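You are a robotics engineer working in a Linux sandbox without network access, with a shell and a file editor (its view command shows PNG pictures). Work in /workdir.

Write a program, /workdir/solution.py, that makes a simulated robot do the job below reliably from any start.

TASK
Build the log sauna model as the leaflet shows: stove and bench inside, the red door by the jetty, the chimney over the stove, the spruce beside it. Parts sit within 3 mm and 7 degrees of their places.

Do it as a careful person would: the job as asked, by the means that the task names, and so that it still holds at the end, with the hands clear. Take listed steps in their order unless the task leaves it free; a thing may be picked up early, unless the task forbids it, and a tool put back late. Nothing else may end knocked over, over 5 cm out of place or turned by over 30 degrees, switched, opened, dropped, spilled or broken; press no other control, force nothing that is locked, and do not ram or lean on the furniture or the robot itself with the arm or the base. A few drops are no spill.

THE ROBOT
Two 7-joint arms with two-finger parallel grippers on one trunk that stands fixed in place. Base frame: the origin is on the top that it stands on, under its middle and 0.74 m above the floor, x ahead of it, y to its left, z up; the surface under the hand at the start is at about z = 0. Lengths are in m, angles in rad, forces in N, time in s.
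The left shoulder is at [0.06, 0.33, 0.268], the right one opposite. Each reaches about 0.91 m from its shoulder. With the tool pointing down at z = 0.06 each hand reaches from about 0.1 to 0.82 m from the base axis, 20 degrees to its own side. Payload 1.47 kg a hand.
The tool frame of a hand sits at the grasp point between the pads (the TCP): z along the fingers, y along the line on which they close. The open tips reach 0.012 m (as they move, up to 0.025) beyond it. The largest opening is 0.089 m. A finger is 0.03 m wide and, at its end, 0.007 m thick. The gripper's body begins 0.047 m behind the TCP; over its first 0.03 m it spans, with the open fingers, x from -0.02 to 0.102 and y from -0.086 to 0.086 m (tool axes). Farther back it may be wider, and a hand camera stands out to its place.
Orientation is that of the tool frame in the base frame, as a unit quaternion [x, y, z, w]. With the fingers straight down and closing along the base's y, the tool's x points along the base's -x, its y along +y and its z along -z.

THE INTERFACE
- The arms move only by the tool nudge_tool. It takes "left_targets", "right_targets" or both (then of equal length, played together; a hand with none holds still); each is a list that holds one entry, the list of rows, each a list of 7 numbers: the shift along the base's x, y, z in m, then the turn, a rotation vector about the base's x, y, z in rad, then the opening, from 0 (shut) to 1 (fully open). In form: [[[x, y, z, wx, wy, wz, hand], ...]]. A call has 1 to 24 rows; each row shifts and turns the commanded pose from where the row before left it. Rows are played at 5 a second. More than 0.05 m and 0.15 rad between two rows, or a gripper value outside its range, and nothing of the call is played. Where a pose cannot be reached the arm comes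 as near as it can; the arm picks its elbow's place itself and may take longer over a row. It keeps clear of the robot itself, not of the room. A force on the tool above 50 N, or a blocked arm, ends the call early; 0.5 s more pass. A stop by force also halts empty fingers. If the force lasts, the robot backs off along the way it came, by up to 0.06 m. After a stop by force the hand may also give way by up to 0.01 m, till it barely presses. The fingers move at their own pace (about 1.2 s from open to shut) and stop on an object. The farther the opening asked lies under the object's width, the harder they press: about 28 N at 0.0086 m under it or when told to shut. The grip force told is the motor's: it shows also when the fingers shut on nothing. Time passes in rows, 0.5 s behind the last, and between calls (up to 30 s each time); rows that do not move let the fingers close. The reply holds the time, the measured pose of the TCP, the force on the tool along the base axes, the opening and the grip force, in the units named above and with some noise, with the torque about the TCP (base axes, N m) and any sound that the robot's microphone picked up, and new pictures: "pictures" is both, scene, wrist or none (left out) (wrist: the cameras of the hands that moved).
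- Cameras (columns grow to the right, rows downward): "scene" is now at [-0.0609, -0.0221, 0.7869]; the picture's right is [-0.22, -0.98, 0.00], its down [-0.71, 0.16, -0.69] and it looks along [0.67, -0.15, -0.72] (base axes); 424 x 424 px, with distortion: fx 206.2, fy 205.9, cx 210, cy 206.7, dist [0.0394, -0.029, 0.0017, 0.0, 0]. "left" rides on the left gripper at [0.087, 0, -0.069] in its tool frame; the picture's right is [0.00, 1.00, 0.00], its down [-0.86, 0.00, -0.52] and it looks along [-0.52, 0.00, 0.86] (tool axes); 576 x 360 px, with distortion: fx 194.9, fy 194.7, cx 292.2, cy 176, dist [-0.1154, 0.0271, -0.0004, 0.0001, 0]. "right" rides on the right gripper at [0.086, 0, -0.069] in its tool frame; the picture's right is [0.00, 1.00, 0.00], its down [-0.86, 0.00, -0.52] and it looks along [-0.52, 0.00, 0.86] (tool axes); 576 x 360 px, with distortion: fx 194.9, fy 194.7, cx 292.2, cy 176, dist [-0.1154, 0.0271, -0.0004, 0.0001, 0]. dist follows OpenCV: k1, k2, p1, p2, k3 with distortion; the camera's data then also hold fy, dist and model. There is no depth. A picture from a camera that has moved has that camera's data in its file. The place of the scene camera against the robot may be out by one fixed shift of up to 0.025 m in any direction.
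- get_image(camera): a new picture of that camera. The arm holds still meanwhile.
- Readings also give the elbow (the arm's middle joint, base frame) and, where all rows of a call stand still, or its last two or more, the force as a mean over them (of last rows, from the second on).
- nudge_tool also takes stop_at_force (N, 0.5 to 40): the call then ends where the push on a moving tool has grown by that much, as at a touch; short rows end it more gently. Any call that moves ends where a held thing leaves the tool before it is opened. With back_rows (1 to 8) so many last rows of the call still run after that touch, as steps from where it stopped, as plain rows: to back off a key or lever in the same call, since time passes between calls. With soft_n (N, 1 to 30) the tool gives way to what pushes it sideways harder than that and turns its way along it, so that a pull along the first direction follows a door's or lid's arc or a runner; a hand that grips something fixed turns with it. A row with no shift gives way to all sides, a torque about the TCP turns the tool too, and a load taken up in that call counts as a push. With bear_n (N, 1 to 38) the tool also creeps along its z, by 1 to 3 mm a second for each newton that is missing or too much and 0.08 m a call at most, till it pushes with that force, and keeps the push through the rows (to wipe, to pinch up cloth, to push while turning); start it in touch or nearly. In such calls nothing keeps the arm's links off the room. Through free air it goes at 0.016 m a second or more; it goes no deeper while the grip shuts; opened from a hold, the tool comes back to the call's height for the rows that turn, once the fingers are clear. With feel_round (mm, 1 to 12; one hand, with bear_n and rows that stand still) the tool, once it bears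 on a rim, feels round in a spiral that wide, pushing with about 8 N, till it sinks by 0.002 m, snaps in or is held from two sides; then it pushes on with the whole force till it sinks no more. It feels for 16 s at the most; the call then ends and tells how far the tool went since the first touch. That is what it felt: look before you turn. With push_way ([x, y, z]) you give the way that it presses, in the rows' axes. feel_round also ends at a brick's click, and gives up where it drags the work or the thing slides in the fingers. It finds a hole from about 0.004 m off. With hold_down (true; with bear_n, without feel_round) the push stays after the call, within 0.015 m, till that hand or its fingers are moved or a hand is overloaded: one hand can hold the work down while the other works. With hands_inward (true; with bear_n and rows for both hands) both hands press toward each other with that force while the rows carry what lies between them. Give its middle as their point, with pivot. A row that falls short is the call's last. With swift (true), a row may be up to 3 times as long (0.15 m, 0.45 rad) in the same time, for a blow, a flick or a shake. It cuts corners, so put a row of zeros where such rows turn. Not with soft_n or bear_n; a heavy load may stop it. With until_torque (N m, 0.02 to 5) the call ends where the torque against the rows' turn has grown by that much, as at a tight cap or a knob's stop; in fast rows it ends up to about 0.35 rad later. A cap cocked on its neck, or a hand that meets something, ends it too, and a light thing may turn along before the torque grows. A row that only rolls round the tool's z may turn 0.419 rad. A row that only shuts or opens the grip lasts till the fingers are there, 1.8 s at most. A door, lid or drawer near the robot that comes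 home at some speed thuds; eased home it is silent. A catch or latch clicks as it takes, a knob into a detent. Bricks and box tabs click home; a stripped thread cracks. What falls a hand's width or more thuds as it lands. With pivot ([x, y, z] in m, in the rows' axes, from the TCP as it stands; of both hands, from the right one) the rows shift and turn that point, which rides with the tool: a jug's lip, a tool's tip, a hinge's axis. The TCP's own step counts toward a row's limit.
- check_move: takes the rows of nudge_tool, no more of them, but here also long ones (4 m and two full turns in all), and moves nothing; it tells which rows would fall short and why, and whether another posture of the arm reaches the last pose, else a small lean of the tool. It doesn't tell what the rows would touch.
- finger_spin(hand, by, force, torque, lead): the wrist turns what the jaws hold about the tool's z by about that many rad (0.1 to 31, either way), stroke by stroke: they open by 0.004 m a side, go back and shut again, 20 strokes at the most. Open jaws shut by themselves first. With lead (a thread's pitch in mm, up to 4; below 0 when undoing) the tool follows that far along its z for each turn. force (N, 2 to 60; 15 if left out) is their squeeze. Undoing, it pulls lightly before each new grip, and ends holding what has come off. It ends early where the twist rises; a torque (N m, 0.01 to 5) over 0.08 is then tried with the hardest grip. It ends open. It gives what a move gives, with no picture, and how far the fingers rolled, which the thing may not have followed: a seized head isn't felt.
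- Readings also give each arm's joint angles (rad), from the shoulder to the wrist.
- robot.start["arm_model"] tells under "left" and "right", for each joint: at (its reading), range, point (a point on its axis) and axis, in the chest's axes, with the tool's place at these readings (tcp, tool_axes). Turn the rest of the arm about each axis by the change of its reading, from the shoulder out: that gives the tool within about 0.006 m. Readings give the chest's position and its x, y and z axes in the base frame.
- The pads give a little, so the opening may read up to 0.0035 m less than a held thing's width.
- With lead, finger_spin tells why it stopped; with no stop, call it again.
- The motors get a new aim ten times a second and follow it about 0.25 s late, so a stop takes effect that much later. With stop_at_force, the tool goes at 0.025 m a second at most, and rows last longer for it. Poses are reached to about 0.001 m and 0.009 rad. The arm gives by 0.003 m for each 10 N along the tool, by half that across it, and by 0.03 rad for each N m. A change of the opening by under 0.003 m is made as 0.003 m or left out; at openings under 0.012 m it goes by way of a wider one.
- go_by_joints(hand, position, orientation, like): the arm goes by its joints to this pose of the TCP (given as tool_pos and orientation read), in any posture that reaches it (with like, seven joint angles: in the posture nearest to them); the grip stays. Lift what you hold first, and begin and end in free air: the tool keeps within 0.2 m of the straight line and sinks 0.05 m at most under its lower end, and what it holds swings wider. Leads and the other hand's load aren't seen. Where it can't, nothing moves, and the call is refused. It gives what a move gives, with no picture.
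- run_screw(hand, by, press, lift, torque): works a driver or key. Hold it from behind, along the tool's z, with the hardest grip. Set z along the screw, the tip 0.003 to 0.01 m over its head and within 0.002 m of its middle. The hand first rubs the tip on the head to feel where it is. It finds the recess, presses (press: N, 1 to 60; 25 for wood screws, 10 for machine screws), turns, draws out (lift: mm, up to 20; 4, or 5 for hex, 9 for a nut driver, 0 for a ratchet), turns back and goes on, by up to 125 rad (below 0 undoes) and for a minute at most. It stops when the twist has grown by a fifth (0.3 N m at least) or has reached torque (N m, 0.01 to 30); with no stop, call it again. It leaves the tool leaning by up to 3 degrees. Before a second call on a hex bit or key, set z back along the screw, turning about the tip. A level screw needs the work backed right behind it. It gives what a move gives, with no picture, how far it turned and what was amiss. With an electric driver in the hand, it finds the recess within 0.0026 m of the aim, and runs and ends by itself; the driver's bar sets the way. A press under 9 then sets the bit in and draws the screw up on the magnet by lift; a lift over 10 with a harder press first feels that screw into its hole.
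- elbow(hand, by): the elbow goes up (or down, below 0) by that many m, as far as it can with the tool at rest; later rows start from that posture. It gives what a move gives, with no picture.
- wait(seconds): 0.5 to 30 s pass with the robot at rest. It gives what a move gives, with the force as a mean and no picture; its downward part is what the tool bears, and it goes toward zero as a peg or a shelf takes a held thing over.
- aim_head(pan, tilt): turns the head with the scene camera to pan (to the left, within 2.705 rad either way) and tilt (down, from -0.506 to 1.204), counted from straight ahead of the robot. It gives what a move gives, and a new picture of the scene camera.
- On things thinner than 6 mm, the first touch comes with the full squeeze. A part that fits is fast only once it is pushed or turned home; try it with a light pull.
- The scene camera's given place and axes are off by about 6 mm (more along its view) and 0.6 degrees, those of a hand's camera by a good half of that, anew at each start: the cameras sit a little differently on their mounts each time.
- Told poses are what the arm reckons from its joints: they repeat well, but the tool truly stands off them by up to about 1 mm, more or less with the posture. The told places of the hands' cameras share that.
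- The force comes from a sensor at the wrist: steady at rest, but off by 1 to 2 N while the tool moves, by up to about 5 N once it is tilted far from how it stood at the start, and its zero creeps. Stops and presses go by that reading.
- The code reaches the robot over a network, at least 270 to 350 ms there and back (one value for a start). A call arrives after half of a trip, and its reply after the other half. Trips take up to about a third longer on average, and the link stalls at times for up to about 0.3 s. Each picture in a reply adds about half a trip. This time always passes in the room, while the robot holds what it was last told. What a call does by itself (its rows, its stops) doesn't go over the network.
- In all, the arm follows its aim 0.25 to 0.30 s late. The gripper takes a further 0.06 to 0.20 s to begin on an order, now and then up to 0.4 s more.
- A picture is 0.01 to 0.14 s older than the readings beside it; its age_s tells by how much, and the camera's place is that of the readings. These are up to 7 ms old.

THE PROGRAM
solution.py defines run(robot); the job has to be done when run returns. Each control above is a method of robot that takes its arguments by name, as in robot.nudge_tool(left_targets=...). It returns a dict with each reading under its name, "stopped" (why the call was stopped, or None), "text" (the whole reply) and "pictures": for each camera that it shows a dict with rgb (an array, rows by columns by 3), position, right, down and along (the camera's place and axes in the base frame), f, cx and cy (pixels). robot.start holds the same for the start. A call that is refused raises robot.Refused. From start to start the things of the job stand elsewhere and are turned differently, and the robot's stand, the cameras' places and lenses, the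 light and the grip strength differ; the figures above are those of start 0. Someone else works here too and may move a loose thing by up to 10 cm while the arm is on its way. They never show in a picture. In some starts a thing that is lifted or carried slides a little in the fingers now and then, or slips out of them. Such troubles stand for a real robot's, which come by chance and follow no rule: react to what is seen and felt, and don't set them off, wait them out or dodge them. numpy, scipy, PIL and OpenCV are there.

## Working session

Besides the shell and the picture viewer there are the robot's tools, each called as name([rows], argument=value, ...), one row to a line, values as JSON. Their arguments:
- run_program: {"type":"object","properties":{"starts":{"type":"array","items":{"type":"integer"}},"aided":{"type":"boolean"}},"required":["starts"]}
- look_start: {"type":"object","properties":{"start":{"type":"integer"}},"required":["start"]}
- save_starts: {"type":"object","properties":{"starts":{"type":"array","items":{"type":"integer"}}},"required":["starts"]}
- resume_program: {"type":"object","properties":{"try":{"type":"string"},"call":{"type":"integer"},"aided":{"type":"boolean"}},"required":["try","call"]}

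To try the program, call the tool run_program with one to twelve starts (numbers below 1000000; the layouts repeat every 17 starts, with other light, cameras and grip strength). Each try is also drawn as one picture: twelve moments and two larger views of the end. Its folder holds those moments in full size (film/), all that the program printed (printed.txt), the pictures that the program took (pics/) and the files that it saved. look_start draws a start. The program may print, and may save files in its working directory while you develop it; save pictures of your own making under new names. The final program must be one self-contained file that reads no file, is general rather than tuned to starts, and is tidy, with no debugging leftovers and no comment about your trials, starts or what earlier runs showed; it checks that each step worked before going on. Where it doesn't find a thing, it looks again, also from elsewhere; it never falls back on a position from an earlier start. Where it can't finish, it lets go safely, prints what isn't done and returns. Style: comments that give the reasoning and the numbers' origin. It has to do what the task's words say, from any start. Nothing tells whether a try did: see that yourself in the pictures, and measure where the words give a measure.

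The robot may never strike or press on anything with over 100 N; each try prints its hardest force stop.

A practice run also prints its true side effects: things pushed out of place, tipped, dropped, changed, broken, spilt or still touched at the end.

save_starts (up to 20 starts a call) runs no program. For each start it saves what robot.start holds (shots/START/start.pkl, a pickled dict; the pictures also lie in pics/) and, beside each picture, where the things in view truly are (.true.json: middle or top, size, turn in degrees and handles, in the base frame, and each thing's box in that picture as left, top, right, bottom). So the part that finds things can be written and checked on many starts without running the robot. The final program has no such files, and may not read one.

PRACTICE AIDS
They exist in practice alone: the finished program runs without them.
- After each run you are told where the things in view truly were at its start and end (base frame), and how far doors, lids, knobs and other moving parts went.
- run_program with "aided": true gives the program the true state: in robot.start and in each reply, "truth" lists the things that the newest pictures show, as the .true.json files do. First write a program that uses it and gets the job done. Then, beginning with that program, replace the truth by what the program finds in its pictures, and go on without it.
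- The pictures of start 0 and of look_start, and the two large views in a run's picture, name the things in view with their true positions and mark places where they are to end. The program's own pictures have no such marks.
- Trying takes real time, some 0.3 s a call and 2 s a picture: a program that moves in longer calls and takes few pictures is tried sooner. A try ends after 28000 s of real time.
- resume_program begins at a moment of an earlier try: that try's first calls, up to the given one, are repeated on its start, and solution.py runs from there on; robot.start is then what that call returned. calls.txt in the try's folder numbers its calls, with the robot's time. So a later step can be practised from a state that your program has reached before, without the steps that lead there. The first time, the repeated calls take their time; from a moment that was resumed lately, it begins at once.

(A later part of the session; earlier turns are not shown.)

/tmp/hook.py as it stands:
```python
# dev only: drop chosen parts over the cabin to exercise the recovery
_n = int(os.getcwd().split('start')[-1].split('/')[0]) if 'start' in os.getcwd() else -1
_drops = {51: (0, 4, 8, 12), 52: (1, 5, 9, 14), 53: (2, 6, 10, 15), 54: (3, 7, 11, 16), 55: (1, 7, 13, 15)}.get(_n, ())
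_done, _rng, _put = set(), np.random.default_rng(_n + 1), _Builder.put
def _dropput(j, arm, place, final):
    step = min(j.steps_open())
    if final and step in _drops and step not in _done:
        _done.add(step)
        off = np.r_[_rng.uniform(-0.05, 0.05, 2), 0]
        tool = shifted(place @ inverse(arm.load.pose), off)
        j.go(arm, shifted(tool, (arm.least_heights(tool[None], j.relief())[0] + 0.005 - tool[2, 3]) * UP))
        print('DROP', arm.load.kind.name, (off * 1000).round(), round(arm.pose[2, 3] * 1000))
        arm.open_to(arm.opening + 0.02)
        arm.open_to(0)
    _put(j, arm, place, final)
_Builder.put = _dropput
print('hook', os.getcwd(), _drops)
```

```bash
cd /workdir && cat src/80_job.py
```

```text
# ---------------------------------------------------------------------------
# Building
# ---------------------------------------------------------------------------

SOCKETED = (STOVE, BENCH, SPRUCE, CHIMNEY)      # on a socket's rim these stop 8 mm high
SURE_EDGES = 0.55       # true poses have about 0.9 of their edges borne out in close pictures
MOST_MOVES = 16         # for one step, with all that may go wrong in it
MOST_SEARCHES = 4       # of the whole table, for a part that stays lost


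def squared_up(place, grip):
    """A part's pose in the tool once the jaws have shut: they centre it and turn it to lie flat on them."""
    turned = turn_onto(place[:3, :3] @ grip.tool[:3, 1], Y) @ place[:3, :3]
    pinched = apply(place, grip.tool[:3, 3]) * [1, 0, 1]
    return pose(pinched - turned @ grip.tool[:3, 3], turned)


def present_grip(arm):
    return Grips(tool=inverse(arm.load.pose)[None], width=np.array([arm.load.width]))


def see_foot(spruce, view):
    """Turn a held spruce about its trunk so that its foot matches the picture; the round crown tells nothing of that."""
    angles, crown = np.arange(-44, 45, 2) * DEG, Thing(SPRUCE_CROWN, spruce.pose, held=True)
    feet = [Thing(SPRUCE_FOOT, spruce.pose @ pose(rotation=turn(z=angle)), held=True) for angle in angles]
    agreed = np.array([refine({foot: doubt(0.3, 0.3, 0.1, 0.1)}, [view], [crown], reaches=(1.5, 1.5))[foot] for foot in feet])
    # A square looks alike each quarter turn, so the peak's middle is found on a circle of four times the angle.
    weights = np.maximum(agreed - 0.8 * agreed.max(), 0)
    peak = weights @ np.exp(4j * angles)
    print("   foot", round(agreed.max(), 2), round(np.median(agreed), 2), round(abs(peak) / (weights.sum() + 1e-9), 2), round(np.angle(peak) / 4 / DEG, 1))  # DEBUG
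    if agreed.max() > max(0.55, np.median(agreed) + 0.2) and abs(peak) > 0.9 * weights.sum():
        spruce.pose = spruce.pose @ pose(rotation=turn(z=np.angle(peak) / 4))


def see_load(arm, view):
    """Find how the part sits in the fingers by now. Between flat pads it can only slide along them,
    which it does the way that is or was downward, and turn about the line of closing."""
    part, doubts = arm.load, np.array([0.7 * MM, 0.3 * MM, 0.7 * MM, 0.5 * DEG, 0.7 * DEG, 0.5 * DEG])
    before, down = part.pose, unit(-arm.pose[2, :3] * [1, 0, 1])
    ways = [down] + [part.down] * bool(down @ part.down < 0.95)
    slides = MM * np.vstack([0 * X, 2.5 * X, -2.5 * X] + [np.outer((-2.5, 2.5, 5, 7.5, 10), way) for way in ways])
    # A fit that differs from the last one has to be clearly better.
    agreed = best_fit(part, shifted(before, slides), doubts, [view], handicaps=0.04 * slides.any(1) + 3 * length(slides))
    if agreed < max(0.6, 0.75 * part.kind.sharpness):
        angles, shifts = (grid.ravel() for grid in np.meshgrid(np.array([0, -3, 3, -6, 6, -10, 10, -15, 15]) * DEG, (0, -2, 2)))
        pinch = pose((fingertip(arm.opening) - 8 * MM) * Z)
        starts = pinch @ pose(np.outer(shifts * MM, X), turn(y=angles)) @ inverse(pinch) @ part.pose
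        agreed = best_fit(part, starts, doubts * 1.5, [view], handicaps=0.05 * (shifts != 0) + 0.08 * (angles != 0))
    part.down = down
    if part.kind is SPRUCE:
        see_foot(part, view)
        agreed = best_fit(part, [part.pose], doubts, [view])
    print("   load", round(agreed, 2), (twist_between(before, part.pose) * 1000).round(1), round(arm.opening * 1000, 1))  # DEBUG
    if agreed < SURE_EDGES * part.kind.sharpness:
        part.astray = True
        raise Trouble(f"the {part.kind.name} sits in the fingers in no way that can be made out")


class Builder(Workshop):
    way_back = None         # while the leaflet stands aside: the poses that lead back to its place
    lost = 0                # searches in a row that have not found the part that comes next

    def hover(self, arm, tool):
        """Go to a pose over this one, with the hand and its load 20 mm above all that stands near."""
        room = self.relief().headroom(apply(tool, arm.outline()), 8)
        self.go(arm, shifted(tool, max(HOVER, 0.02 - room) * UP))

    def reach_for(self, arm, part, tool):
        """Hover over a loose part with the tool (in the part's frame), and see that it is still there."""
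        arm.open_to(FULL_OPENING)
        self.hover(arm, part.pose @ tool)
        view, before = arm.look(), part.pose
        # What has twice been made out from three sides counts for more than one poor picture.
        if not self.confirm(part, [view]) and part.examined < 2:
            self.examine(part, [view])
            raise Trouble(f"the {part.kind.name} did not show where it had been seen")
        if gap(before, part.pose)[1] > 0.5:
            raise Trouble(f"seen closely, the {part.kind.name} lies the other way round")

    def shut_on(self, arm, grip):
        """Shut the jaws and tell whether they hold what they should. The pads give by up to 3.5 mm."""
        arm.open_to(0)
        return -4 * MM < arm.opening - grip.width < 2 * MM

    def hold(self, arm, part, place, grip):
        """Note that the arm now holds the part, which was in that pose."""
        part.pose, part.held = squared_up(inverse(arm.pose) @ place, grip), True
        part.width, part.down, part.astray, arm.load = grip.width, unit(-arm.pose[2, :3] * [1, 0, 1]), False, part

    def take(self, move):
        arm, part, grip, kind = move.arm, move.part, move.grip, move.part.kind
        part.pose = part.pose @ move.frame
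        self.reach_for(arm, part, grip.tool)
        (cost,), (play,) = room_for_hand(kind, grip[None], part.pose, self.relief(part))
        if part.kind is not kind or np.isinf(cost):
            raise Trouble(f"seen closely, the {kind.name} needs another plan")
        arm.open_to(grip.width + 2 * play)
        if arm.approach(part.pose @ grip.tool, (0.03, 0.015)) > 2 * MM or not self.shut_on(arm, grip):
            arm.open_to(grip.width + 2 * play)
            arm.rise(HOVER)
            self.examine(part)
            raise Trouble(f"the fingers did not get hold of the {kind.name}")
        self.loose.remove(part)
        self.hold(arm, part, part.pose, grip)
        arm.rise(HOVER)
        see_load(arm, arm.look())

    def drag(self, move):
        """Press on a part with the shut fingers, whose pads hold better than the table does, and slide it."""
        arm, part, tool, way = move.arm, move.part, move.drag.tool, move.drag.way
        self.reach_for(arm, part, tool)
        arm.open_to(0)
        start = part.pose @ tool
        short = arm.approach(start, (0.03, 0.012), beyond=4 * MM)
        if abs(short) < 3 * MM:
            tools = np.array([start, *way[1:] @ tool])
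            # 2.5 mm deeper than the first touch makes about 5 N.
            tools[:, 2, 3] = arm.pose[2, 3] - 2.5 * MM
            arm.slide(*tools, step=5 * MM, touch=15)
            part.pose = shifted(arm.pose @ inverse(tool), (2.5 * MM - short) * UP)
        arm.rise(HOVER)
        self.examine(part)

    def hand_over(self, giver, handover):
        part, taker, grip = giver.load, handover.arm, handover.grip
        self.go(giver, handover.place @ inverse(part.pose))
        see_load(giver, giver.look())
        if room_between_hands(present_grip(giver)[0], grip) < 2 * MM:
            raise Trouble(f"the {part.kind.name} has slid too far in the fingers to be handed over")
        offered = Thing(part.kind, giver.pose @ part.pose)
        hand = Thing(Kind("hand", hand_shape(giver.opening)), giver.pose)
        taker.open_to(grip.width + 2 * HANDOVER_PLAY)
        taker.travel(offered.pose @ grip.tool @ pose(-0.1 * Z), Relief(self.things + [offered, hand], floor=-0.02))
        try:
            taker.slide(offered.pose @ grip.tool @ pose(-0.05 * Z), step=0.01, touch=4)
            # The two arms reckon their places a millimetre or two apart, so the taker looks for itself.
            agreed = refine({offered: doubt(2, 2, 0.5, 0.5)}, [taker.look()], [hand])[offered]
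            print("   offered", round(agreed, 2), (twist_between(giver.pose @ part.pose, offered.pose) * 1000).round(1))  # DEBUG
            tool = offered.pose @ grip.tool
            if (agreed < SURE_EDGES * part.kind.sharpness or taker.approach(tool, (0.03, 0.015), -tool[:3, 2]) > 2 * MM
                    or not self.shut_on(taker, grip)):
                raise Trouble(f"the {taker.side} hand did not get hold of the {part.kind.name}")
            giver.load = None
            self.hold(taker, part, offered.pose, grip)
        finally:
            leaver, stayer = (giver, taker) if taker.load else (taker, giver)
            if leaver.asked_opening == 0:
                leaver.open_to(leaver.opening + 2 * HANDOVER_PLAY)
            leaver.slide(leaver.pose @ pose(-0.05 * Z), leaver.pose @ pose(-0.11 * Z), step=0.01)
            leaver.park(Relief(self.things + [Thing(Kind("hand", hand_shape(stayer.opening)), stayer.pose), offered],
                               floor=-0.02))

    def slide_leaflet(self, way):
        """Take the leaflet by its left edge and slide it over the table through these poses."""
        arm, way = self.left, np.array([self.leaflet.pose, *way])
        cost, tool, posture = leaflet_grip(way, self.relief(self.leaflet), arm)
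        if np.isinf(cost):
            raise Trouble("the leaflet cannot be got hold of")
        arm.open_to(0.05)
        self.go(arm, way[0] @ tool @ LEAFLET_OFF, posture)
        try:
            if not arm.slide(way[0] @ tool, step=0.01, touch=4):
                arm.open_to(0)
                arm.slide(*way[1:] @ tool, step=0.01, touch=15)
                x, y, _ = (arm.pose @ inverse(tool))[:3, 3]
                self.leaflet.pose = pose([x, y, 0], way[-1, :3, :3])
        finally:
            arm.open_to(0.05)
            arm.slide(arm.pose @ LEAFLET_OFF, step=0.01)
        self.find_leaflet()

    def set_leaflet_aside(self):
        self.find_leaflet()
        way = way_aside(self.leaflet, self.relief(self.leaflet), self.left)
        if way is None:
            raise Trouble("seen closely, the leaflet cannot be set aside")
        self.way_back = way[-2::-1]
        self.slide_leaflet(way[1:])

    def put_leaflet_back(self):
        self.find_leaflet()
        self.slide_leaflet(self.way_back)
        distance, angle = gap(self.leaflet.pose, self.way_back[-1])
        print("   leaflet back", round(distance * 1000), round(angle / DEG, 1))  # DEBUG
        if distance < 0.02 and angle < 5 * DEG:
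            self.way_back = None

    def see_plinth(self, views):
        """Fit the plinth to close pictures; if it has been moved, look for it."""
        plinth = Thing(PLINTH, self.plinth.pose)
        others = self.fixtures + self.built + self.loose + [arm.load for arm in self.arms if arm.load]
        starts = shifted(plinth.pose, np.array([(0, 0, 0)] + [(*p, 0) for p in circle(3 * MM, 8)]))
        agreed = best_fit(plinth, starts, doubt(1.5, 0.001, 0.01, 0.5), views, others, handicaps=[0] + [0.03] * 8)
        if agreed < 0.7:
            pushed = Thing(PLINTH, plinth.pose)
            refine({pushed: doubt(5, 0.001, 0.01, 2)}, views, others, reaches=(10, 8, 6, 4, 3))
            agreed = best_fit(plinth, [plinth.pose, pushed.pose], doubt(1.5, 0.001, 0.01, 0.5), views, others, [0, 0.05])
        print("   plinth", round(agreed, 2), (twist_between(self.plinth.pose, plinth.pose) * 1000).round(1))  # DEBUG
        if agreed < SURE_EDGES:
            self.find_plinth()
            raise Trouble("the plinth was not where it had been seen")
        self.move_plinth(plinth.pose)

    def put(self, arm, place, final):
        """Lower the load into its seat on the plinth (final), or onto a spot from which it will be taken again."""
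        part, seat = arm.load, inverse(self.plinth.pose) @ place
        self.hover(arm, place @ inverse(part.pose))
        # Chamfers lead a part in from about 1.4 mm off. If it stops on a rim, the next tries go round the aim.
        # The spruce's foot also jams if it is turned by over 2 degrees.
        aims, shorts = [(0, 0, 0)] + [(x, y, 0) for x, y in circle(1.3 * MM, 4)], []
        aims += [(0, 0, yaw * DEG) for yaw in (4, -4, 8, -8) if part.kind is SPRUCE]
        for x, y, yaw in aims if final else aims[:1]:
            view = arm.look()
            see_load(arm, view)
            if final:
                self.see_plinth([view])
                place = self.plinth.pose @ seat
            relief, tool = self.relief(), twisted(place, [x, y, 0, 0, 0, yaw]) @ inverse(part.pose)
            (cost,), (play,) = room_for_hand(part.kind, present_grip(arm), place, relief, LAST_PLAYS)
            if np.isinf(cost + posture_costs(arm.chain, tool[None], relief)[0]):
                raise Trouble(f"there is no room for the hand as it holds the {part.kind.name} now")
            short = arm.approach(tool, (0.035, 0.02, 0.016), beyond=(1.5 if final else 6) * MM)
            print("   short", round(short * 1000, 1), (twist_between(tool, arm.pose) * 1000).round(1), arm.force)  # DEBUG
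            if final and part.kind in SOCKETED and 4 * MM < short < 13 * MM:
                # The arm gives only 0.15 mm sideways for each newton: a chamfer needs more than a touch to lead it.
                short = arm.approach(tool, (), beyond=1.5 * MM, touch=12)
                print("   pushed", round(short * 1000, 1), (twist_between(tool, arm.pose) * 1000).round(1), arm.force)  # DEBUG
            if short < -4.5 * MM:
                x, y, _ = apply(place, part.shape.middle) / MM
                self.unseen.append(obstacle(box(x - 40, x + 40, y - 40, y + 40, 0, 25, "white")))
                arm.rise(HOVER)
                raise Trouble(f"there is nothing under the {part.kind.name} where it was to be set down")
            # A log that rides on a chamfer stops 2 mm high or more, and not twice at one height.
            sure = short < 1.8 * MM or part.kind in SOCKETED or not final or np.isclose(shorts, short, atol=0.4 * MM).any()
            if sure and short < 4 * MM:
                return self.let_go(arm, play)
            shorts.append(short)
            arm.rise(HOVER - short if short < 0.03 else 0.015)
        part.astray = not final
        raise Trouble(f"the {part.kind.name} does not go down into its place")

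    def let_go(self, arm, play):
        """Leave the load where it is, and see that it has stayed there."""
        part, arm.load = arm.load, None
        part.pose, part.held, part.examined = arm.pose @ part.pose, False, 0
        self.loose.append(part)
        arm.open_to(part.width + 2 * play)
        arm.rise(HOVER)
        arm.open_to(FULL_OPENING)
        view = arm.look()
        before = part.pose  # DEBUG
        agreed = best_fit(part, [part.pose, *self.seats_near(part)], doubt(1.5, 0.5, 1, 2), [view], self.things)
        print("   let go", round(agreed, 2), (twist_between(before, part.pose) * 1000).round(1))  # DEBUG
        part.support = agreed
        if agreed < 0.7 * part.kind.sharpness:
            self.examine(part, [view])

    def unload(self, arm, goal=None):
        """Go on with a part that a trouble has left in the hand: to the goal if that can be, else to a free spot."""
        part, relief = arm.load, self.relief()
        if arm.empty:
            arm.load = None
            self.find_near(part.kind, arm.pose[:3, 3])
            self.take_stock()
            return self.inspect()
        places = resting_poses(part.kind, relief, [arm])
        costs = REGRIP_COST + 3 * (places[:, 2, 2] < 0.9)
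        if goal is not None and not part.astray:
            places = np.concatenate([places, goal @ part.kind.symmetries])
            costs = np.r_[costs, np.zeros(len(part.kind.symmetries))]
        totals = costs + access_costs(part.kind, present_grip(arm), places, relief, [arm]).ravel()
        if np.isfinite(totals.min()) and not part.astray:
            return self.put(arm, places[totals.argmin()], costs[totals.argmin()] == 0)
        # With no telling how it hangs, it is lowered till it touches.
        spot = apply(places[0], part.shape.middle)
        self.go(arm, hand_pose([*spot[:2], 0.05 + part.shape.radius], 0))
        arm.approach(hand_pose([*spot[:2], 0.02], 0), ())
        self.let_go(arm, 0.015)

    def seated(self, part, step):
        """Whether the part is in that step's place, well within the task's 3 mm and 7 degrees."""
        kind, seat = STEPS[step]
        middle = pose(kind.shape.middle)
        distances, angles = gap(part.pose @ kind.symmetries @ middle, self.plinth.pose @ seat @ middle)
        return part.kind is kind and ((distances < 2.5 * MM) & (angles < 4 * DEG)).any()

    def steps_left(self):
        """The steps still to do, after counting as built the loose parts that are seen in their places."""
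        for step, part in itertools.product(self.steps_open(), self.loose):
            if step in self.steps_open() and self.seated(part, step):
                part.step, part.seat = step, inverse(self.plinth.pose) @ part.pose
                self.loose.remove(part)
                self.built.append(part)
        return self.steps_open()

    def inspect(self):
        """See that the parts put in last are still in their places; those that are not count as loose."""
        views = []
        for _ in range(2):
            views.append(self.look_at(self.plinth.middle + 0.05 * UP, 0.14, views))
        self.see_plinth(views)
        # Parts further down are locked in by these, or hidden under the roof.
        under_roof = max((part.step for part in self.built if part.kind is ROOF), default=0)
        for part in [part for part in self.built[-3:] if part.step >= under_roof]:
            agreed = best_fit(part, [part.pose], doubt(1.5, 0.5, 1, 2), views, self.things)
            print("   inspect", part.kind.name, round(agreed, 2), (twist_between(self.plinth.pose @ part.seat, part.pose) * 1000).round(1))  # DEBUG
            if agreed < SURE_EDGES * part.kind.sharpness or not self.seated(part, part.step):
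                self.built.remove(part)
                self.loose.append(part)
                self.examine(part)

    def helped_by_leaflet(self, planner, cost):
        """Whether the planner does much better than this cost with the leaflet set aside."""
        if cost < LEAFLET_COST + 4 or not self.leaflet or self.way_back is not None:
            return False
        way = way_aside(self.leaflet, self.relief(self.leaflet), self.left)
        if way is None:
            return False
        self.leaflet.pose = way[-1]
        cost_aside = planner().cost
        self.leaflet.pose = way[0]
        return cost_aside + LEAFLET_COST < cost

    def advance(self, step):
        """Make the next move toward that step's end."""
        kind, seat = STEPS[step]
        for arm in self.arms:
            if arm.load:
                return self.unload(arm, self.plinth.pose @ seat if self.troubles % 2 and arm.load.kind is kind else None)
        if not self.surveyed:
            self.survey()
        if not self.stock_taken:
            self.take_stock()
        parts = [part for part in self.loose if part.kind is kind]
        if not parts:
            self.lost += 1
            self.stock_taken, self.surveyed = False, self.lost != 2
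            raise Trouble(f"no {kind.name} is to be seen")
        self.lost = 0
        # One that has come to lie on the plinth is in the way, and goes first.
        parts = [part for part in parts if self.plinth.is_under(part.middle)] or parts
        whim = 0.5 * max(self.troubles - 1, 0)
        for planner in (lambda: plan(parts, self.plinth.pose @ seat, self.relief, self.arms, whim),
                        lambda: plan_drag(parts[0], self.relief(parts[0]), self.arms)):
            move = planner()
            if self.helped_by_leaflet(planner, move.cost):
                return self.set_leaflet_aside()
            if np.isfinite(move.cost):
                return self.carry_out(move)
        self.examine(parts[0])
        raise Trouble(f"the hands cannot get at the {kind.name}")

    def carry_out(self, move):
        arms = [move.arm] + ([move.handover.arm] if move.handover else [])
        if not all(arm.calibrated for arm in arms):
            return self.calibrate(min(arms, key=lambda arm: arm.calibrated))
        if move.drag:
            return self.drag(move)
        self.take(move)
        if move.handover:
            self.hand_over(move.arm, move.handover)
        self.put(arms[-1], move.place, move.final)

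    def build(self):
        """Take the steps in their order, and tell which are left undone."""
        moves, troubles, inspected = [0] * (len(STEPS) + 1), [0] * (len(STEPS) + 1), False
        while self.steps_left() or not inspected:
            step = min(self.steps_left(), default=len(STEPS))
            if moves[step] == MOST_MOVES or self.lost == MOST_SEARCHES:
                break
            moves[step] += 1
            self.troubles, inspected = troubles[step], False
            try:
                if step < len(STEPS):
                    self.advance(step)
                elif self.way_back is not None:
                    self.put_leaflet_back()
                else:
                    self.inspect()
                    inspected = True
            except Exception as trouble:    # a sum that fails on odd pictures is met like any other trouble
                print(f"Trying again, since {trouble}.")
                troubles[step] += 1
                # So much trouble means that things are not where they are thought to be.
                self.surveyed &= troubles[step] % 5 > 0
        return self.steps_left()

    def withdraw(self):
        """Set down whatever is still held, put the leaflet back and take the hands clear."""
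        for self.troubles in range(5):
            try:
                for arm in self.arms:
                    if arm.load:
                        self.unload(arm)
                if self.way_back is not None and self.troubles < 2:
                    self.put_leaflet_back()
                for arm in self.arms:
                    arm.park(self.relief())
                return
            except Exception as trouble:
                print(f"Trying again, since {trouble}.")


def run(robot):
    builder = Builder(robot)
    undone = builder.build()
    builder.withdraw()
    print("Not in place: " + ", ".join(KIT[step].name for step in undone) if undone else "The sauna is built.")
```

```bash
cd /workdir && cat src/50_search.py
```

```text
# ---------------------------------------------------------------------------
# Finding things: by colour first, then by edges
# ---------------------------------------------------------------------------

def painted(view, thing):
    """The number of the thing's solid that shows at each pixel (-1: none)."""
    place = thing.seen_from(view)
    numbers, depths = np.full(view.rgb.shape[:2], -1), np.full(view.rgb.shape[:2], np.inf)
    for number, solid in enumerate(thing.shape.solids):
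        corners = apply(place, solid.corners)
        # The lens bends long edges, so the window is taken round points along them.
        pixels = view.camera.project(np.linspace(corners[:, None], corners[None], 5).reshape(-1, 3))
        (u0, v0), (u1, v1) = np.maximum([pixels.min(0) - 2, pixels.max(0) + 3], 0).astype(int)
        window = np.s_[v0:v1, u0:u1]
        planes = solid.planes @ inverse(place)
        rate = view.camera.rays[window] @ planes[:, :3].T + 1e-12
        enter = np.where(rate < 0, -planes[:, 3] / rate, 0).max(2)
        hit = (enter < np.where(rate > 0, -planes[:, 3] / rate, np.inf).min(2)) & (enter < depths[window])
        numbers[window][hit], depths[window][hit] = number, enter[hit]
    return numbers


def coloured(view, thing):
    """The pixels within the thing's outline, and how like its colour there each of them is."""
    numbers = painted(view, thing)
    likeness = np.zeros(numbers.shape)
    for colour in set(thing.shape.colours):
        where = np.isin(numbers, np.flatnonzero(thing.shape.colours == colour))
        likeness[where] = view.likeness(colour)[where]
    return numbers >= 0, likeness


def grown(mask, pixels):
    return cv2.dilate(mask.astype(np.uint8), None, iterations=pixels) > 0


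def ends_first(distances):
    """Weights by the distance from a thing's middle: ends and corners tell most of its place and length."""
    return 0.15 + (distances / distances.max(initial=1e-9)) ** 8


@functools.cache
def probes(kind, side):
    """For a thing on that side: points of it by colour, its main colour, and points round it."""
    def sample(points, count):
        odds = ends_first(length(points - shape.middle))
        return random.choice(points, count, p=odds / odds.sum())

    if kind is LEAFLET:
        return leaflet_marks(), "print", leaflet_marks()["white"]
    if kind in TRAYS:
        # Parts may hide a tray's corners, so it is told by its whole outline.
        outline = np.array([(*way / np.abs(way).max(), 0) for way in circle(1, 150)])
        inside, outside = (outline * (kind.shape.high + aside) + TRAY_HEIGHT / 2 * Z for aside in (-9 * MM, 9 * MM))
        return {"felt": inside}, "felt", outside
    shape, down, lying = kind.shape, kind.downs[side], kind.resting(kind.downs[side], 0, 0, 0, 0)
    random, steps = np.random.default_rng(0), np.linspace(-1, 1, 90) * (1.1 * shape.radius + 10 * MM)
    level = apply(inverse(lying), [(x, y, apply(lying, shape.middle)[2]) for x in steps for y in steps])
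    enter, leave = shape.crossings(level, np.tile(down, (len(level), 1)))
    hit = (enter < leave).any(1)
    # Points inside a part show its colour from every side. The flat things are probed on top.
    solid = (leave - enter).argmax(1) if kind.is_part else np.where(enter < leave, enter, np.inf).argmin(1)
    enter, leave, colours = enter[hit, solid[hit]], leave[hit, solid[hit]], shape.colours[solid[hit]]
    points = level[hit] + np.outer(enter + (leave - enter) * random.uniform(0.2, 0.9, len(enter)) * kind.is_part, down)
    names, counts = np.unique(colours, return_counts=True)
    # Small patches get more than their share: they tell the thing's front from its back.
    shares, count = np.sqrt(counts) / np.sqrt(counts).sum(), 30 + round(shape.radius / (2 * MM))
    own = {name: sample(points[colours == name], round(count * share))
           for name, share in zip(names, shares) if share > 0.15}
    if kind is STOVE:
        # Its top is as grey as the trays' felt: the four bright stones tell more of it.
        own["stone"] = np.repeat([solid.corners.mean(0) for solid in shape.solids[1:]], 8, axis=0)
    away = cv2.distanceTransform(1 - hit.reshape(90, 90).astype(np.uint8), cv2.DIST_L2, 3).ravel() * np.diff(steps)[0]
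    ring = sample(level[np.abs(away - 6 * MM - 0.04 * shape.radius) < 2 * MM + 0.02 * shape.radius], count)
    beside = length(ring[:, None] - level[hit]).argmin(1)
    return own, names[counts.argmax()], ring + np.outer((enter + leave)[beside] / 2, down)


def grid_pitch(kind):
    return 3 * MM + kind.shape.radius / 40


def around(point, reach):
    return (point[0] - reach, point[0] + reach), (point[1] - reach, point[1] + reach)


LEAST_SUPPORT, GOOD_SUPPORT = 0.1, 0.55


class Search:
    """Looks for things in some pictures. Pixels that known things account for are left out."""

    def __init__(self, views, known=()):
        self.views, self.known, self.relief = views, [], Relief([])
        self.free = {view: view.open_pixels.copy() for view in views}
        self.bare = dict.fromkeys(views, False)     # where the plinth shows
        for thing in known:
            self.add(thing)

    def on_plinth(self, points):
        plinths = [thing for thing in self.known if thing.kind is PLINTH]
        return plinths[0].is_under(points) if plinths else np.zeros(points.shape[:-1], bool)

    def add(self, thing):
        self.known.append(thing)
        self.relief.add(thing)
        for view in self.views if thing.kind not in TRAYS else ():
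            if thing.kind.name == "table":
                outline = painted(view, thing) < 0
            else:
                outline, likeness = coloured(view, thing)
                self.free[view] &= ~grown(likeness > 0.2, 1) | (thing.kind is LEAFLET)
                self.bare[view] = likeness > 0.2 if thing.kind is PLINTH else self.bare[view] & ~outline
            # Shadows, the floor beyond the table and some of the leaflet's print are as dark as the stove.
            # On the plinth shadows are coloured, so what is grey there is a part.
            if thing.kind is PLINTH or not self.on_plinth(thing.middle):
                shade = grown(outline, 5) & ~(outline & (thing.kind is PLINTH))
                self.free[view] &= ~(shade & (view.likeness("slate") + view.likeness("iron") > 0.2))

    def telling(self, view, likeness):
        """The pixels that speak for or against a thing. The plinth hides nothing, so where its colour differs it does."""
        return self.free[view] | self.bare[view] & (likeness < 0.2)

    def share(self, points, colour):
        """How like the colour each set of points looks. Near pictures count most, and
        what no picture shows counts as a third."""
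        points = points.astype(np.float32)
        some = points[:, ::max(1, points.shape[1] // 2)]
        nearness = np.array([view.read(view.open_pixels, view.project(some)).any(1)
                             / length(some[:, 0] - view.pose[:3, 3]) ** 3 for view in self.views])
        nearness /= nearness.max(0) + 1e-9
        total, weight = np.full(len(points), 0.03), np.full(len(points), 0.1)
        for view, near in zip(self.views, nearness):
            chosen = np.flatnonzero(near > 0.25)
            pixels = view.project(points[chosen])
            free = view.read(self.telling(view, view.likeness(colour)), pixels)
            total[chosen] += near[chosen] * np.where(free, view.read(view.likeness(colour), pixels), 0.1).mean(1)
            weight[chosen] += near[chosen] * np.where(free, 1, 0.3).mean(1)
        return total / weight

    def colour_match(self, kind, side, places, thinned=1):
        own, main, around = probes(kind, side)
        match = sum(len(points) * self.share(apply(places, points[::thinned]), colour)
                    for colour, points in own.items()) / sum(map(len, own.values()))
        return match - 0.7 * self.share(apply(places, around[::thinned]), main)

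    def grid(self, kind, side, area):
        """Of the poses on that side all over the area, those that fit the colours best at a first glance."""
        shape, down, pitch = kind.shape, kind.downs[side], grid_pitch(kind)
        x, y = (grid.ravel() for grid in np.meshgrid(*(np.arange(low, high, pitch) for low, high in area)))
        ground = self.relief.under(np.c_[x, y]) * kind.is_part
        if kind.is_part:
            own, main, _ = probes(kind, side)
            # The stove's middle is hidden by its stones, so a compact part is tried at a few points.
            points = own[main][:6] if shape.radius < 0.025 else shape.middle[None]
            shares = self.share(apply(kind.resting(down, x, y, 0, ground), points), main)
            likely = np.argsort(-shares)[:np.clip((shares > 0.6 * shares.max()).sum(), 100, 2000)]
            x, y, ground = x[likely], y[likely], ground[likely]
        alike = np.isclose(kind.symmetries[:, :3, :3] @ down @ down, 1).sum()
        # The trays stand about square to the table's edge.
        yaws = np.arange(*((-0.4, 0.4) if kind in TRAYS else (0, 2 * np.pi / alike)), 1.5 * pitch / shape.radius)
        places = kind.resting(down, x[:, None], y[:, None], yaws, ground[:, None]).reshape(-1, 4, 4)
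        core, matches = np.random.default_rng(0).permutation(shape.core(2 * MM))[:120], []
        for some in np.array_split(places, len(places) // 10000 + 1):
            # On the plinth a part may bridge the walls, high above what lies under its middle.
            high = self.on_plinth((some @ pose(shape.middle))[:, :3, 3]) & kind.is_part
            some[high, 2, 3] += 2 * MM - self.relief.headroom(apply(some[high], core), 0)
            matches.append(self.colour_match(kind, side, some, 4))
        return places[np.argsort(-np.concatenate(matches))[:3000]]

    def guesses(self, kind, side, area, count):
        """So many different poses on that side that fit the pictures well, each bettered by random steps."""
        def match(places):
            # Where a few pictures show the whole area there is time to weigh the edges as well.
            colours = self.colour_match(kind, side, places)
            if np.ptp(area[0]) > 0.3:
                return colours
            return colours / 2 + edge_match(Thing(kind, places[0]), places, views)

        middle = [*np.mean(area, 1), 0.02]
        views = self.nearest_views(Thing(kind, pose(middle - kind.shape.middle)), 4)
        places = self.grid(kind, side, area)
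        middle, random = pose(kind.shape.middle), np.random.default_rng(0)
        places = places[np.argsort(-match(places))] @ middle
        spread = grid_pitch(kind) * np.array([0.5, 0.5, 0, 0, 0, 1 / kind.shape.radius])
        for _ in range(count):
            best = places[0]
            for scale in (2.5, 1.5, 0.8, 0.4):
                tries = twisted(best, np.r_[[np.zeros(6)], random.normal(size=(100, 6)) * spread * scale])
                matches = match(tries @ inverse(middle))
                best = tries[matches.argmax()]
            yield matches.max(), best @ inverse(middle)
            others = inverse(places[0]) @ places
            aside = length(others[:, :3, 3] / np.minimum(kind.shape.high - kind.shape.low, 0.1)) > 0.7
            turned = np.abs(np.diagonal(others, axis1=1, axis2=2)).min(1) < np.cos(20 * DEG)
            places = places[aside | turned]
            if not len(places):
                break

    def variants(self, kind, place):
        """Poses that colours hardly tell from this one: end for end, and leaning on what lies under it."""
        places, middle = [place], pose(kind.shape.middle)
        if kind.is_part and len(kind.symmetries) != 4:
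            places.append(twisted(place @ middle, [0, 0, 0, 0, 0, np.pi]) @ inverse(middle))
        if len(kind.symmetries) == 4 and kind.shape.radius > 0.05 and self.on_plinth((place @ middle)[:3, 3]):
            # In a notch or against a wall a log may come to rest at any roll.
            places += [place @ pose(rotation=turn(x=roll)) for roll in (30 * DEG, -30 * DEG)]
        if kind.is_part and np.ptp(self.relief.under(apply(place, kind.shape.corners))) > 3 * MM:
            for flat, pivot in itertools.product(list(places), (X, -X, Y, -Y)):
                leaning = self.relief.let_down(kind.shape, flat, 0.1 * kind.shape.radius * pivot)
                if min(gap(leaning, other)[1] for other in places) > 2 * DEG:
                    places.append(leaning)
        return places

    def nearest_views(self, thing, count=5):
        points = apply(thing.pose, thing.shape.edges.point[::20])
        worth = np.array([(view.read(view.open_pixels, view.project(points)) / length(points - view.pose[:3, 3]) ** 2).sum()
                          for view in self.views])
        return [self.views[k] for k in np.argsort(-worth)[:count] if worth[k] > 0.15 * worth.max()]

    def colour_support(self, thing, in_front):
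        """How well its colours fill the thing's outline, less a part of how much they spill over it.
        Pixels of known things count as far as it is sure to be in front of them (0 to 1)."""
        sums = np.zeros((2, 2))
        for view in self.nearest_views(thing):
            (outline, likeness), free = coloured(view, thing), self.free[view]
            zones = ((outline & view.open_pixels, np.where(self.telling(view, likeness), likeness, 0.3 + in_front * (likeness - 0.3))),
                     (free & grown(outline, 3) & ~grown(outline, 1), view.likeness(probes(thing.kind, 0)[1])))
            for k, (zone, values) in enumerate(zones):
                weights = ends_first(length(np.argwhere(zone)[:, ::-1] - view.project(thing.middle)))
                sums[k] += weights @ values[zone], weights.sum()
        inside, outside = sums[:, 0] / (sums[:, 1] + 1e-9)
        return inside - 0.6 * outside

    def afloat(self, part):
        """How far a part is above what it should rest on (below 0: sunk into it), with 1.5 mm of doubt sideways."""
        points = apply(part.pose, part.shape.skin(4 * MM))
        grounds = np.array([self.relief.under(points + (*aside, 0)) for aside in circle(1.5 * MM * np.sqrt(2), 4)])
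        least, most = (np.percentile(points[:, 2] - ground, 1) for ground in (grounds.max(0), grounds.min(0)))
        return np.clip(0, least, most)

    def support(self, thing):
        """Fit the thing to the edges, and tell how well edges and colours then speak for it (up to 1)."""
        doubts = {thing: doubt(5, 1, 0.3, 5) if thing.kind.is_part else doubt(8, 0.001, 0.001, 3)}
        reaches = (9, 7, 5, 4, 3, 2, 1.5, 1.5)[0 if thing.shape.radius > 0.1 else 2:]
        edges = refine(doubts, self.nearest_views(thing), self.known, reaches=reaches)[thing]
        if thing.kind.is_part:
            edges /= 1 + (self.afloat(thing) / (4 * MM)) ** 4
        # On the cabin wood lies on wood. There the edges decide: a log that is not there has up to 0.67 of them.
        in_front = self.on_plinth(thing.middle) * np.clip((edges - 0.65) / 0.1, 0, 1)
        return edges * self.colour_support(thing, in_front) if edges > 0.15 else 0.0

    def candidates(self, kind, area, tries):
        """Things fitted to the edges from the best guesses on each side, with their support."""
        guesses = [guess for side in range(len(kind.downs)) for guess in self.guesses(kind, side, area, tries)]
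        least = max(match for match, _ in guesses) - 0.35
        things = [Thing(kind, variant) for match, place in guesses if match >= least
                  for variant in self.variants(kind, place)]
        return {thing: self.support(thing) for thing in things}

    def bettered(self, thing, support):
        """The best of a doubtful fit and of fits begun near it, on all sides, with its support."""
        supports, random = {thing: support}, np.random.default_rng(0)
        if support < GOOD_SUPPORT and thing.shape.radius < 0.1:
            supports |= self.candidates(thing.kind, around(thing.middle, 10 * MM), 3 if len(thing.kind.downs) < 4 else 1)
        middle, size = pose(thing.shape.middle), thing.shape.high - thing.shape.low
        for _ in range(int(support < GOOD_SUPPORT) + int(support < 0.7)):
            best = max(supports, key=supports.get)
            shifts = random.normal(size=(4, 3)) * (MM + np.minimum(size / 15, 8 * MM)) @ best.pose[:3, :3].T * [1, 1, 0]
            turns = np.outer(random.normal(size=4), UP) * 6 * MM / thing.shape.radius
            places = twisted(best.pose @ middle, np.c_[shifts, turns]) @ inverse(middle)
            if thing.kind.is_part:
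                places[::2] = [self.relief.let_down(thing.shape, place, 0) for place in places[::2]]
            supports |= {other: self.support(other) for other in (Thing(thing.kind, place) for place in places)}
        return max(supports.items(), key=lambda item: item[1])

    def find(self, wanted, area, least=LEAST_SUPPORT):
        """Things of the kinds that are listed, within the area ((x from, to), (y from, to)). The best
        supported one is taken first, since a part of a log or a gable looks much like another part."""
        found, wanted = [], list(wanted)
        for _ in range(len(wanted)):
            # Each round sees more clearly, with more of the pictures accounted for.
            supports = {}
            for kind in dict.fromkeys(wanted):
                supports |= self.candidates(kind, area, wanted.count(kind) + 3)
            ranked = sorted(supports.items(), key=lambda item: -item[1])
            good = [item for item in ranked if item[1] > max(GOOD_SUPPORT, least)]
            if not good:
                good = [max((self.bettered(*item) for item in ranked[:2]), key=lambda item: item[1])]
            if good[0][1] < least:
                break
            for thing, support in good:
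                if thing.kind in wanted and all(other.shape.depths(apply(inverse(other.pose), thing.middle)).min() > 5 * MM
                                                for other in found):
                    thing, thing.support = self.bettered(thing, support) if support > GOOD_SUPPORT else (thing, support)
                    found.append(thing)
                    wanted.remove(thing.kind)
                    self.add(thing)
            if not wanted:
                break
        return found

    def find_table(self, middle):
        """The table's top: the hull of the large white patches at its level that reach into the work area."""
        x, y = np.meshgrid(np.arange(0.1, 1.0, 0.004), np.arange(-0.9, 0.9, 0.004) + middle[1])
        points = np.dstack([x, y, 0 * x]).reshape(-1, 3)
        # Pale chairs beside the table get up to 0.7.
        white = (self.share(points[:, None], "white") > 0.8).reshape(x.shape).astype(np.uint8)
        _, patches, stats, _ = cv2.connectedComponentsWithStats(cv2.morphologyEx(white, cv2.MORPH_OPEN, np.ones((4, 4))))
        within = np.isin(patches, patches[(np.abs(x - 0.52) < 0.2) & (np.abs(y - middle[1]) < 0.55)])
        top = points[((patches > 0) & within & (stats[patches, cv2.CC_STAT_AREA] > 200)).ravel(), :2] / MM
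        outline = cv2.approxPolyDP(cv2.convexHull(top.astype(np.float32)), 4, True)[:, 0]
        table = Thing(Kind("table", Shape([prism(outline, -1, 0, "white", axis=2)])), np.eye(4))
        self.add(table)
        return table
```

```bash
cd /workdir && cat dev/hook.py; cat dev/tail.py; sleep 420; cat /tmp/rs1.txt /tmp/rs2.txt
```

```text
# dev only: drop chosen parts over the cabin to exercise the recovery
_done, _put = set(), _Builder.put
def _dropput(j, arm, place, final):
    start = arm.robot.start
    _n = int(abs(sum(start['left_tool_pos'])) * 1e4)
    _rng = np.random.default_rng(_n + len(_done))
    _drops = ((0, 4, 8, 12), (1, 5, 9, 14), (2, 6, 10, 15), (3, 7, 11, 16), (1, 7, 13, 15))[_n % 5]
    if any('stove' in t['name'] and t['centre'][1] < -0.86 and t['centre'][0] > 0.7 for t in start['truth']): _drops = ()
    step = min(j.steps_open())
    if final and step in _drops and step not in _done:
        _done.add(step)
        off = np.r_[_rng.uniform(-0.05, 0.05, 2), 0]
        tool = shifted(place @ inverse(arm.load.pose), off)
        j.go(arm, shifted(tool, (arm.least_heights(tool[None], j.relief())[0] + 0.005 - tool[2, 3]) * UP))
        print('DROP', step, arm.load.kind.name, (off * 1000).round(), round(arm.pose[2, 3] * 1000))
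        arm.open_to(arm.opening + 0.02)
        arm.open_to(0)
    _put(j, arm, place, final)
_Builder.put = _dropput


# ---- dev tail ----
import pickle, time, traceback, sys
np.set_printoptions(precision=3, suppress=True, linewidth=170)
def show(t): return f"{t.kind.name} {np.round(t.middle*1000).astype(int).tolist()} yaw {np.arctan2(t.pose[1,0],t.pose[0,0])/DEG:.0f} tilt {np.arccos(np.clip(t.pose[2,2],-1,1))/DEG:.0f} s{t.support:.2f}"
DEV = SimpleNamespace(calls=0, t0=time.time(), job=None, looks=0, reply=None, out=open('log.txt', 'w', buffering=1))
_print = print
def print(*a):
    _print(f"[{DEV.calls} {time.time()-DEV.t0:.0f}s]", *a, file=DEV.out)
    if not str(a[0]).startswith(' '): _print(*a)
    if str(a[0]).startswith('Trying') and not isinstance(sys.exc_info()[1], Trouble): _print('BUG', traceback.format_exc()[-600:]); _print('BUG', traceback.format_exc(), file=DEV.out)
def _wrap(cls, name, before=None, after=None):
    old = getattr(cls, name)
    def new(self, *a, **k):
        if before: before(self, *a, **k)
        r = old(self, *a, **k)
        if after: after(self, r, *a, **k)
        return r
    setattr(cls, name, new)
def _state(j):
    f = lambda t: dict(vars(t), kind=t.kind.name, corners=t.shape.corners if t.kind.name in ('table', 'obstacle') else None)
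    return dict(plinth=j.plinth and f(j.plinth), **{n: [f(t) for t in getattr(j, n)] for n in ('fixtures', 'loose', 'built', 'unseen')},
                flags={k: v for k, v in vars(j).items() if isinstance(v, (int, bool, np.ndarray))},
                arms=[dict({k: v for k, v in vars(a).items() if k not in ('robot', 'chain', 'camera', 'load')}, load=a.load and f(a.load), correction=a.camera.correction, white=a.camera.white) for a in j.arms])
class _Over(BaseException): pass
_read = Arm.read
def _readw(arm, r):
    _read(arm, r)
    if DEV.job and r is not arm.robot.start:
        DEV.calls += 1; DEV.reply = r
        print(f"      . {arm.side[0]} {sys._getframe(2).f_code.co_name}/{sys._getframe(3).f_code.co_name} t{r['clock']:.0f}", (arm.told[:3, 3] * 1000).round(1), f"o{arm.opening*1000:.1f}", arm.force, (r['stopped'] or '')[:110].replace('the force on the tool changed by as much as was asked; the commanded pose now lies on the ', 'TOUCH'), [l for l in r['text'].splitlines() if 'sound' in l or 'heard' in l] or '')
        if time.time() - DEV.t0 > LIMIT: raise _Over
Arm.read = _readw
def _looked(arm, view):
    r = DEV.reply; DEV.looks += 1
    pickle.dump(dict(call=DEV.calls, side=arm.side, pic=r['pictures'][arm.side], opening=arm.opening, truth=r.get('truth'), state=_state(DEV.job), by=sys._getframe(2).f_code.co_name), open(f'look{DEV.calls:04d}.pkl', 'wb'))
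_wrap(Arm, 'look', after=_looked)
def _checkpoint(j, step):
    pickle.dump(_state(j), open(f'state{DEV.calls:04d}.pkl', 'wb')); print(' == step', step, KIT[step].name, j.troubles)
_wrap(Builder, 'advance', before=_checkpoint)
_wrap(Builder, 'survey', after=lambda j, r: [print('    ', show(t), round(t.redness or 0, 2)) for t in j.things])
_wrap(Builder, 'note', after=lambda j, r, part, views: j.surveyed and print('   note', sys._getframe(2).f_code.co_name, show(part)))
_wrap(Builder, 'examine', before=lambda j, part, *a: print('   examine', show(part)))
_wrap(Builder, 'find_near', before=lambda j, kind, point, *a: print('   find_near', kind.name, (point * 1000).round()))
_wrap(Builder, 'sweep', before=lambda j: print('   sweep; missing', len(j.missing()), [k.name for k in j.missing()][:3]))
_wrap(Builder, 'calibrate', before=lambda j, a: setattr(DEV, 'cal', a.calibrated), after=lambda j, r, a: DEV.cal or print('   calibrated', a.side, twist_between(np.eye(4), a.camera.correction) * 1000, show(j.plinth)))
def _conf(j, part, views): DEV.before = part.pose
_wrap(Builder, 'confirm', before=_conf, after=lambda j, r, part, views: print('   confirm', r, show(part), (twist_between(DEV.before, part.pose) * 1000).round(1), round(part.redness or 0, 2)))
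_sl = lambda T: round(np.arccos(np.clip(-T[2, 2], -1, 1)) / DEG)
_wrap(Builder, 'take', before=lambda j, m: print('   take', m.arm.side, show(m.part), f'cost {m.cost:.1f} final {m.final} handover {bool(m.handover)} slant', [_sl(m.part.pose @ m.frame @ m.grip.tool), _sl(m.place @ (m.handover or m).grip.tool)], 'grip', (m.grip.tool[:3, 3] * 1000).round(), 'w', round(m.grip.width * 1000)))
_wrap(Builder, 'drag', before=lambda j, m: print('   drag', m.arm.side, show(m.part), _sl(m.part.pose @ m.drag.tool), 'to', show(Thing(m.part.kind, m.drag.way[-1]))))
_wrap(Builder, 'unload', before=lambda j, a, *r: print('   unload', a.side, a.load.kind.name, a.empty, a.load.astray))
_wrap(Builder, 'find_leaflet', after=lambda j, r: print('   leaflet', show(j.leaflet)))
_wrap(Builder, 'slide_leaflet', before=lambda j, w: print('   slide_leaflet to', show(Thing(LEAFLET, w[-1]))))
_wrap(Arm, 'way_to', after=lambda a, r, *x: print('      way', a.side[0], a.joints.round(2), r[1][-1].round(2)))
def _restore(j, d):
    kinds = {k.name: k for k in globals().values() if isinstance(k, Kind)}
    def f(x):
        k = kinds.get(x['kind']) or Kind(x['kind'], Shape([Solid(x['corners'] / MM, 'white')]), [], [-Z])
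        t = Thing(k, x['pose']); vars(t).update({a: b for a, b in x.items() if a not in ('kind', 'corners')}); return t
    j.plinth = d['plinth'] and f(d['plinth']); vars(j).update(d['flags'])
    for n in ('fixtures', 'loose', 'built', 'unseen'): setattr(j, n, [f(x) for x in d[n]])
    j.leaflet = next((t for t in j.fixtures if t.kind is LEAFLET), None)
    for a, x in zip(j.arms, d['arms']):
        vars(a).update({k: v for k, v in x.items() if k not in ('load', 'correction', 'white')})
        a.load = x['load'] and f(x['load']); a.camera.correction, a.camera.white = x['correction'], x['white']
LIMIT, _run, _Builder = 4200, run, Builder
def run(robot):
    import os, resource
    start = robot.start
    def made(robot):
        if start['clock'] > 0:
            d, n = open('/workdir/dev/resume.txt').read().split(); DEV.calls = int(n)
            robot.start = pickle.load(open(f'/workdir/runs/{d}/start.pkl', 'rb'))
        pickle.dump(robot.start, open('start.pkl', 'wb')); j = _Builder(robot)
        if start['clock'] > 0: _restore(j, pickle.load(open(f'/workdir/runs/{d}/state{int(n):04d}.pkl', 'rb')))
        DEV.job = j
        return j
    globals()['Builder'] = made
    try:
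        if os.path.exists('/workdir/dev/hook.py'): exec(open('/workdir/dev/hook.py').read(), globals())
        _run(robot)
    except (Exception, _Over):
        print(traceback.format_exc()[-700:])
    pickle.dump(_state(DEV.job), open('final.pkl', 'wb'))
    print('end: built', len(DEV.job.built), f'{time.time()-DEV.t0:.0f}s cpu {time.process_time():.0f}s rss {resource.getrusage(0).ru_maxrss // 1000}')
020_start35 15 missing [] bad [('spruce [306, -196, 11] yaw 62 tilt 103', np.float64(0.48), 9000), ('chimney [404, -261, 29] yaw 90 tilt 0', np.float64(0.71), 9000)] logs [0.62, 0.63, 0.67] 49
020_start39 15 missing [] bad [('spruce [287, 191, 12] yaw -3 tilt 103', np.float64(0.55), 9000), ('chimney [342, 112, 10] yaw 167 tilt 88', np.float64(0.53), 9000), ('stove [749, -501, 11] yaw -23 tilt 90', np.float64(0.11), 118)] logs [0.6, 0.62, 0.64] 50
020_start43 15 missing [] bad [('spruce [396, 145, 40] yaw 25 tilt 0', np.float64(0.36), 9000), ('chimney [351, 11, 8] yaw -170 tilt 88', np.float64(0.49), 9000)] logs [0.52, 0.54, 0.56] 72
020_start46 16 missing [] bad [('spruce [386, -186, 41] yaw 27 tilt 0', np.float64(0.46), 9000)] logs [0.6, 0.62, 0.67] 59
021_start34 15 missing [] bad [('spruce [368, 255, 11] yaw 6 tilt 101', np.float64(0.56), 9000), ('chimney [390, 19, 30] yaw 87 tilt 0', np.float64(0.71), 9000)] logs [0.52, 0.58, 0.61] 61
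021_start36 16 missing [] bad [('spruce [395, -160, 41] yaw 47 tilt 0', np.float64(0.48), 9000)] logs [0.61, 0.63, 0.65] 43
021_start37 15 missing [] bad [('spruce [368, 109, 41] yaw 35 tilt 0', np.float64(0.53), 9000), ('chimney [405, -8, 29] yaw -1 tilt 0', np.float64(0.68), 9000)] logs [0.49, 0.53, 0.54] 75
024_start42 16 missing [] bad [('spruce [403, -174, 42] yaw -1 tilt 0', np.float64(0.45), 9000)] logs [0.62, 0.63, 0.65] 46
024_start45 15 missing [] bad [('spruce [413, 257, 13] yaw -87 tilt 101', np.float64(0.51), 9000), ('chimney [406, 41, 30] yaw -0 tilt 0', np.float64(0.72), 9000)] logs [0.62, 0.65, 0.67] 42
024_start47 15 missing [] bad [('spruce [407, 133, 40] yaw 27 tilt 0', np.float64(0.47), 9000), ('chimney [389, 4, 29] yaw 100 tilt 0', np.float64(0.68), 9000)] logs [0.57, 0.6, 0.65] 58
024_start48 17 missing [] bad [] logs [0.59, 0.62, 0.62] 58
024_start49 15 missing [] bad [('spruce [391, -185, 41] yaw 14 tilt 0', np.float64(0.53), 9000), ('chimney [407, -258, 29] yaw 1 tilt 0', np.float64(0.71), 9000)] logs [0.62, 0.66, 0.67] 42
025_start50 16 missing [] bad [('spruce [404, -175, 41] yaw -1 tilt 0', np.float64(0.47), 9000)] logs [0.6, 0.6, 0.62] 72
025_start56 15 missing [] bad [('spruce [284, 191, 12] yaw -3 tilt 103', np.float64(0.49), 9000), ('chimney [339, 111, 8] yaw 169 tilt 88', np.float64(0.5), 9000)] logs [0.55, 0.55, 0.55] 85
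```

```bash
cd /workdir && cat /tmp/rs1.txt /tmp/rs2.txt | cut -c1-330 | tail -20; pgrep -fa resurvey; ls runs | tail -8
```

```text
020_start35 15 missing [] bad [('spruce [306, -196, 11] yaw 62 tilt 103', np.float64(0.48), 9000), ('chimney [404, -261, 29] yaw 90 tilt 0', np.float64(0.71), 9000)] logs [0.62, 0.63, 0.67] 49
020_start39 15 missing [] bad [('spruce [287, 191, 12] yaw -3 tilt 103', np.float64(0.55), 9000), ('chimney [342, 112, 10] yaw 167 tilt 88', np.float64(0.53), 9000), ('stove [749, -501, 11] yaw -23 tilt 90', np.float64(0.11), 118)] logs [0.6, 0.62, 0.64] 50
020_start43 15 missing [] bad [('spruce [396, 145, 40] yaw 25 tilt 0', np.float64(0.36), 9000), ('chimney [351, 11, 8] yaw -170 tilt 88', np.float64(0.49), 9000)] logs [0.52, 0.54, 0.56] 72
020_start46 16 missing [] bad [('spruce [386, -186, 41] yaw 27 tilt 0', np.float64(0.46), 9000)] logs [0.6, 0.62, 0.67] 59
021_start34 15 missing [] bad [('spruce [368, 255, 11] yaw 6 tilt 101', np.float64(0.56), 9000), ('chimney [390, 19, 30] yaw 87 tilt 0', np.float64(0.71), 9000)] logs [0.52, 0.58, 0.61] 61
021_start36 16 missing [] bad [('spruce [395, -160, 41] yaw 47 tilt 0', np.float64(0.48), 9000)] logs [0.61, 0.63, 0.65] 43
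021_start37 15 missing [] bad [('spruce [368, 109, 41] yaw 35 tilt 0', np.float64(0.53), 9000), ('chimney [405, -8, 29] yaw -1 tilt 0', np.float64(0.68), 9000)] logs [0.49, 0.53, 0.54] 75
021_start38 15 missing [] bad [('spruce [404, -174, 40] yaw 8 tilt 0', np.float64(0.43), 9000), ('chimney [404, -259, 29] yaw 0 tilt 0', np.float64(0.69), 9000)] logs [0.62, 0.62, 0.63] 47
024_start42 16 missing [] bad [('spruce [403, -174, 42] yaw -1 tilt 0', np.float64(0.45), 9000)] logs [0.62, 0.63, 0.65] 46
024_start45 15 missing [] bad [('spruce [413, 257, 13] yaw -87 tilt 101', np.float64(0.51), 9000), ('chimney [406, 41, 30] yaw -0 tilt 0', np.float64(0.72), 9000)] logs [0.62, 0.65, 0.67] 42
024_start47 15 missing [] bad [('spruce [407, 133, 40] yaw 27 tilt 0', np.float64(0.47), 9000), ('chimney [389, 4, 29] yaw 100 tilt 0', np.float64(0.68), 9000)] logs [0.57, 0.6, 0.65] 58
024_start48 17 missing [] bad [] logs [0.59, 0.62, 0.62] 58
024_start49 15 missing [] bad [('spruce [391, -185, 41] yaw 14 tilt 0', np.float64(0.53), 9000), ('chimney [407, -258, 29] yaw 1 tilt 0', np.float64(0.71), 9000)] logs [0.62, 0.66, 0.67] 42
025_start50 16 missing [] bad [('spruce [404, -175, 41] yaw -1 tilt 0', np.float64(0.47), 9000)] logs [0.6, 0.6, 0.62] 72
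025_start56 15 missing [] bad [('spruce [284, 191, 12] yaw -3 tilt 103', np.float64(0.49), 9000), ('chimney [339, 111, 8] yaw 169 tilt 88', np.float64(0.5), 9000)] logs [0.55, 0.55, 0.55] 85
025_start59 15 missing [] bad [('spruce [404, -174, 40] yaw -6 tilt 0', np.float64(0.43), 9000), ('chimney [388, -235, 29] yaw 58 tilt 0', np.float64(0.67), 9000)] logs [0.62, 0.63, 0.65] 42
025_start66
026_start51
027_start51
027_start52
027_start54
027_start55
027_start57
027_start67
```

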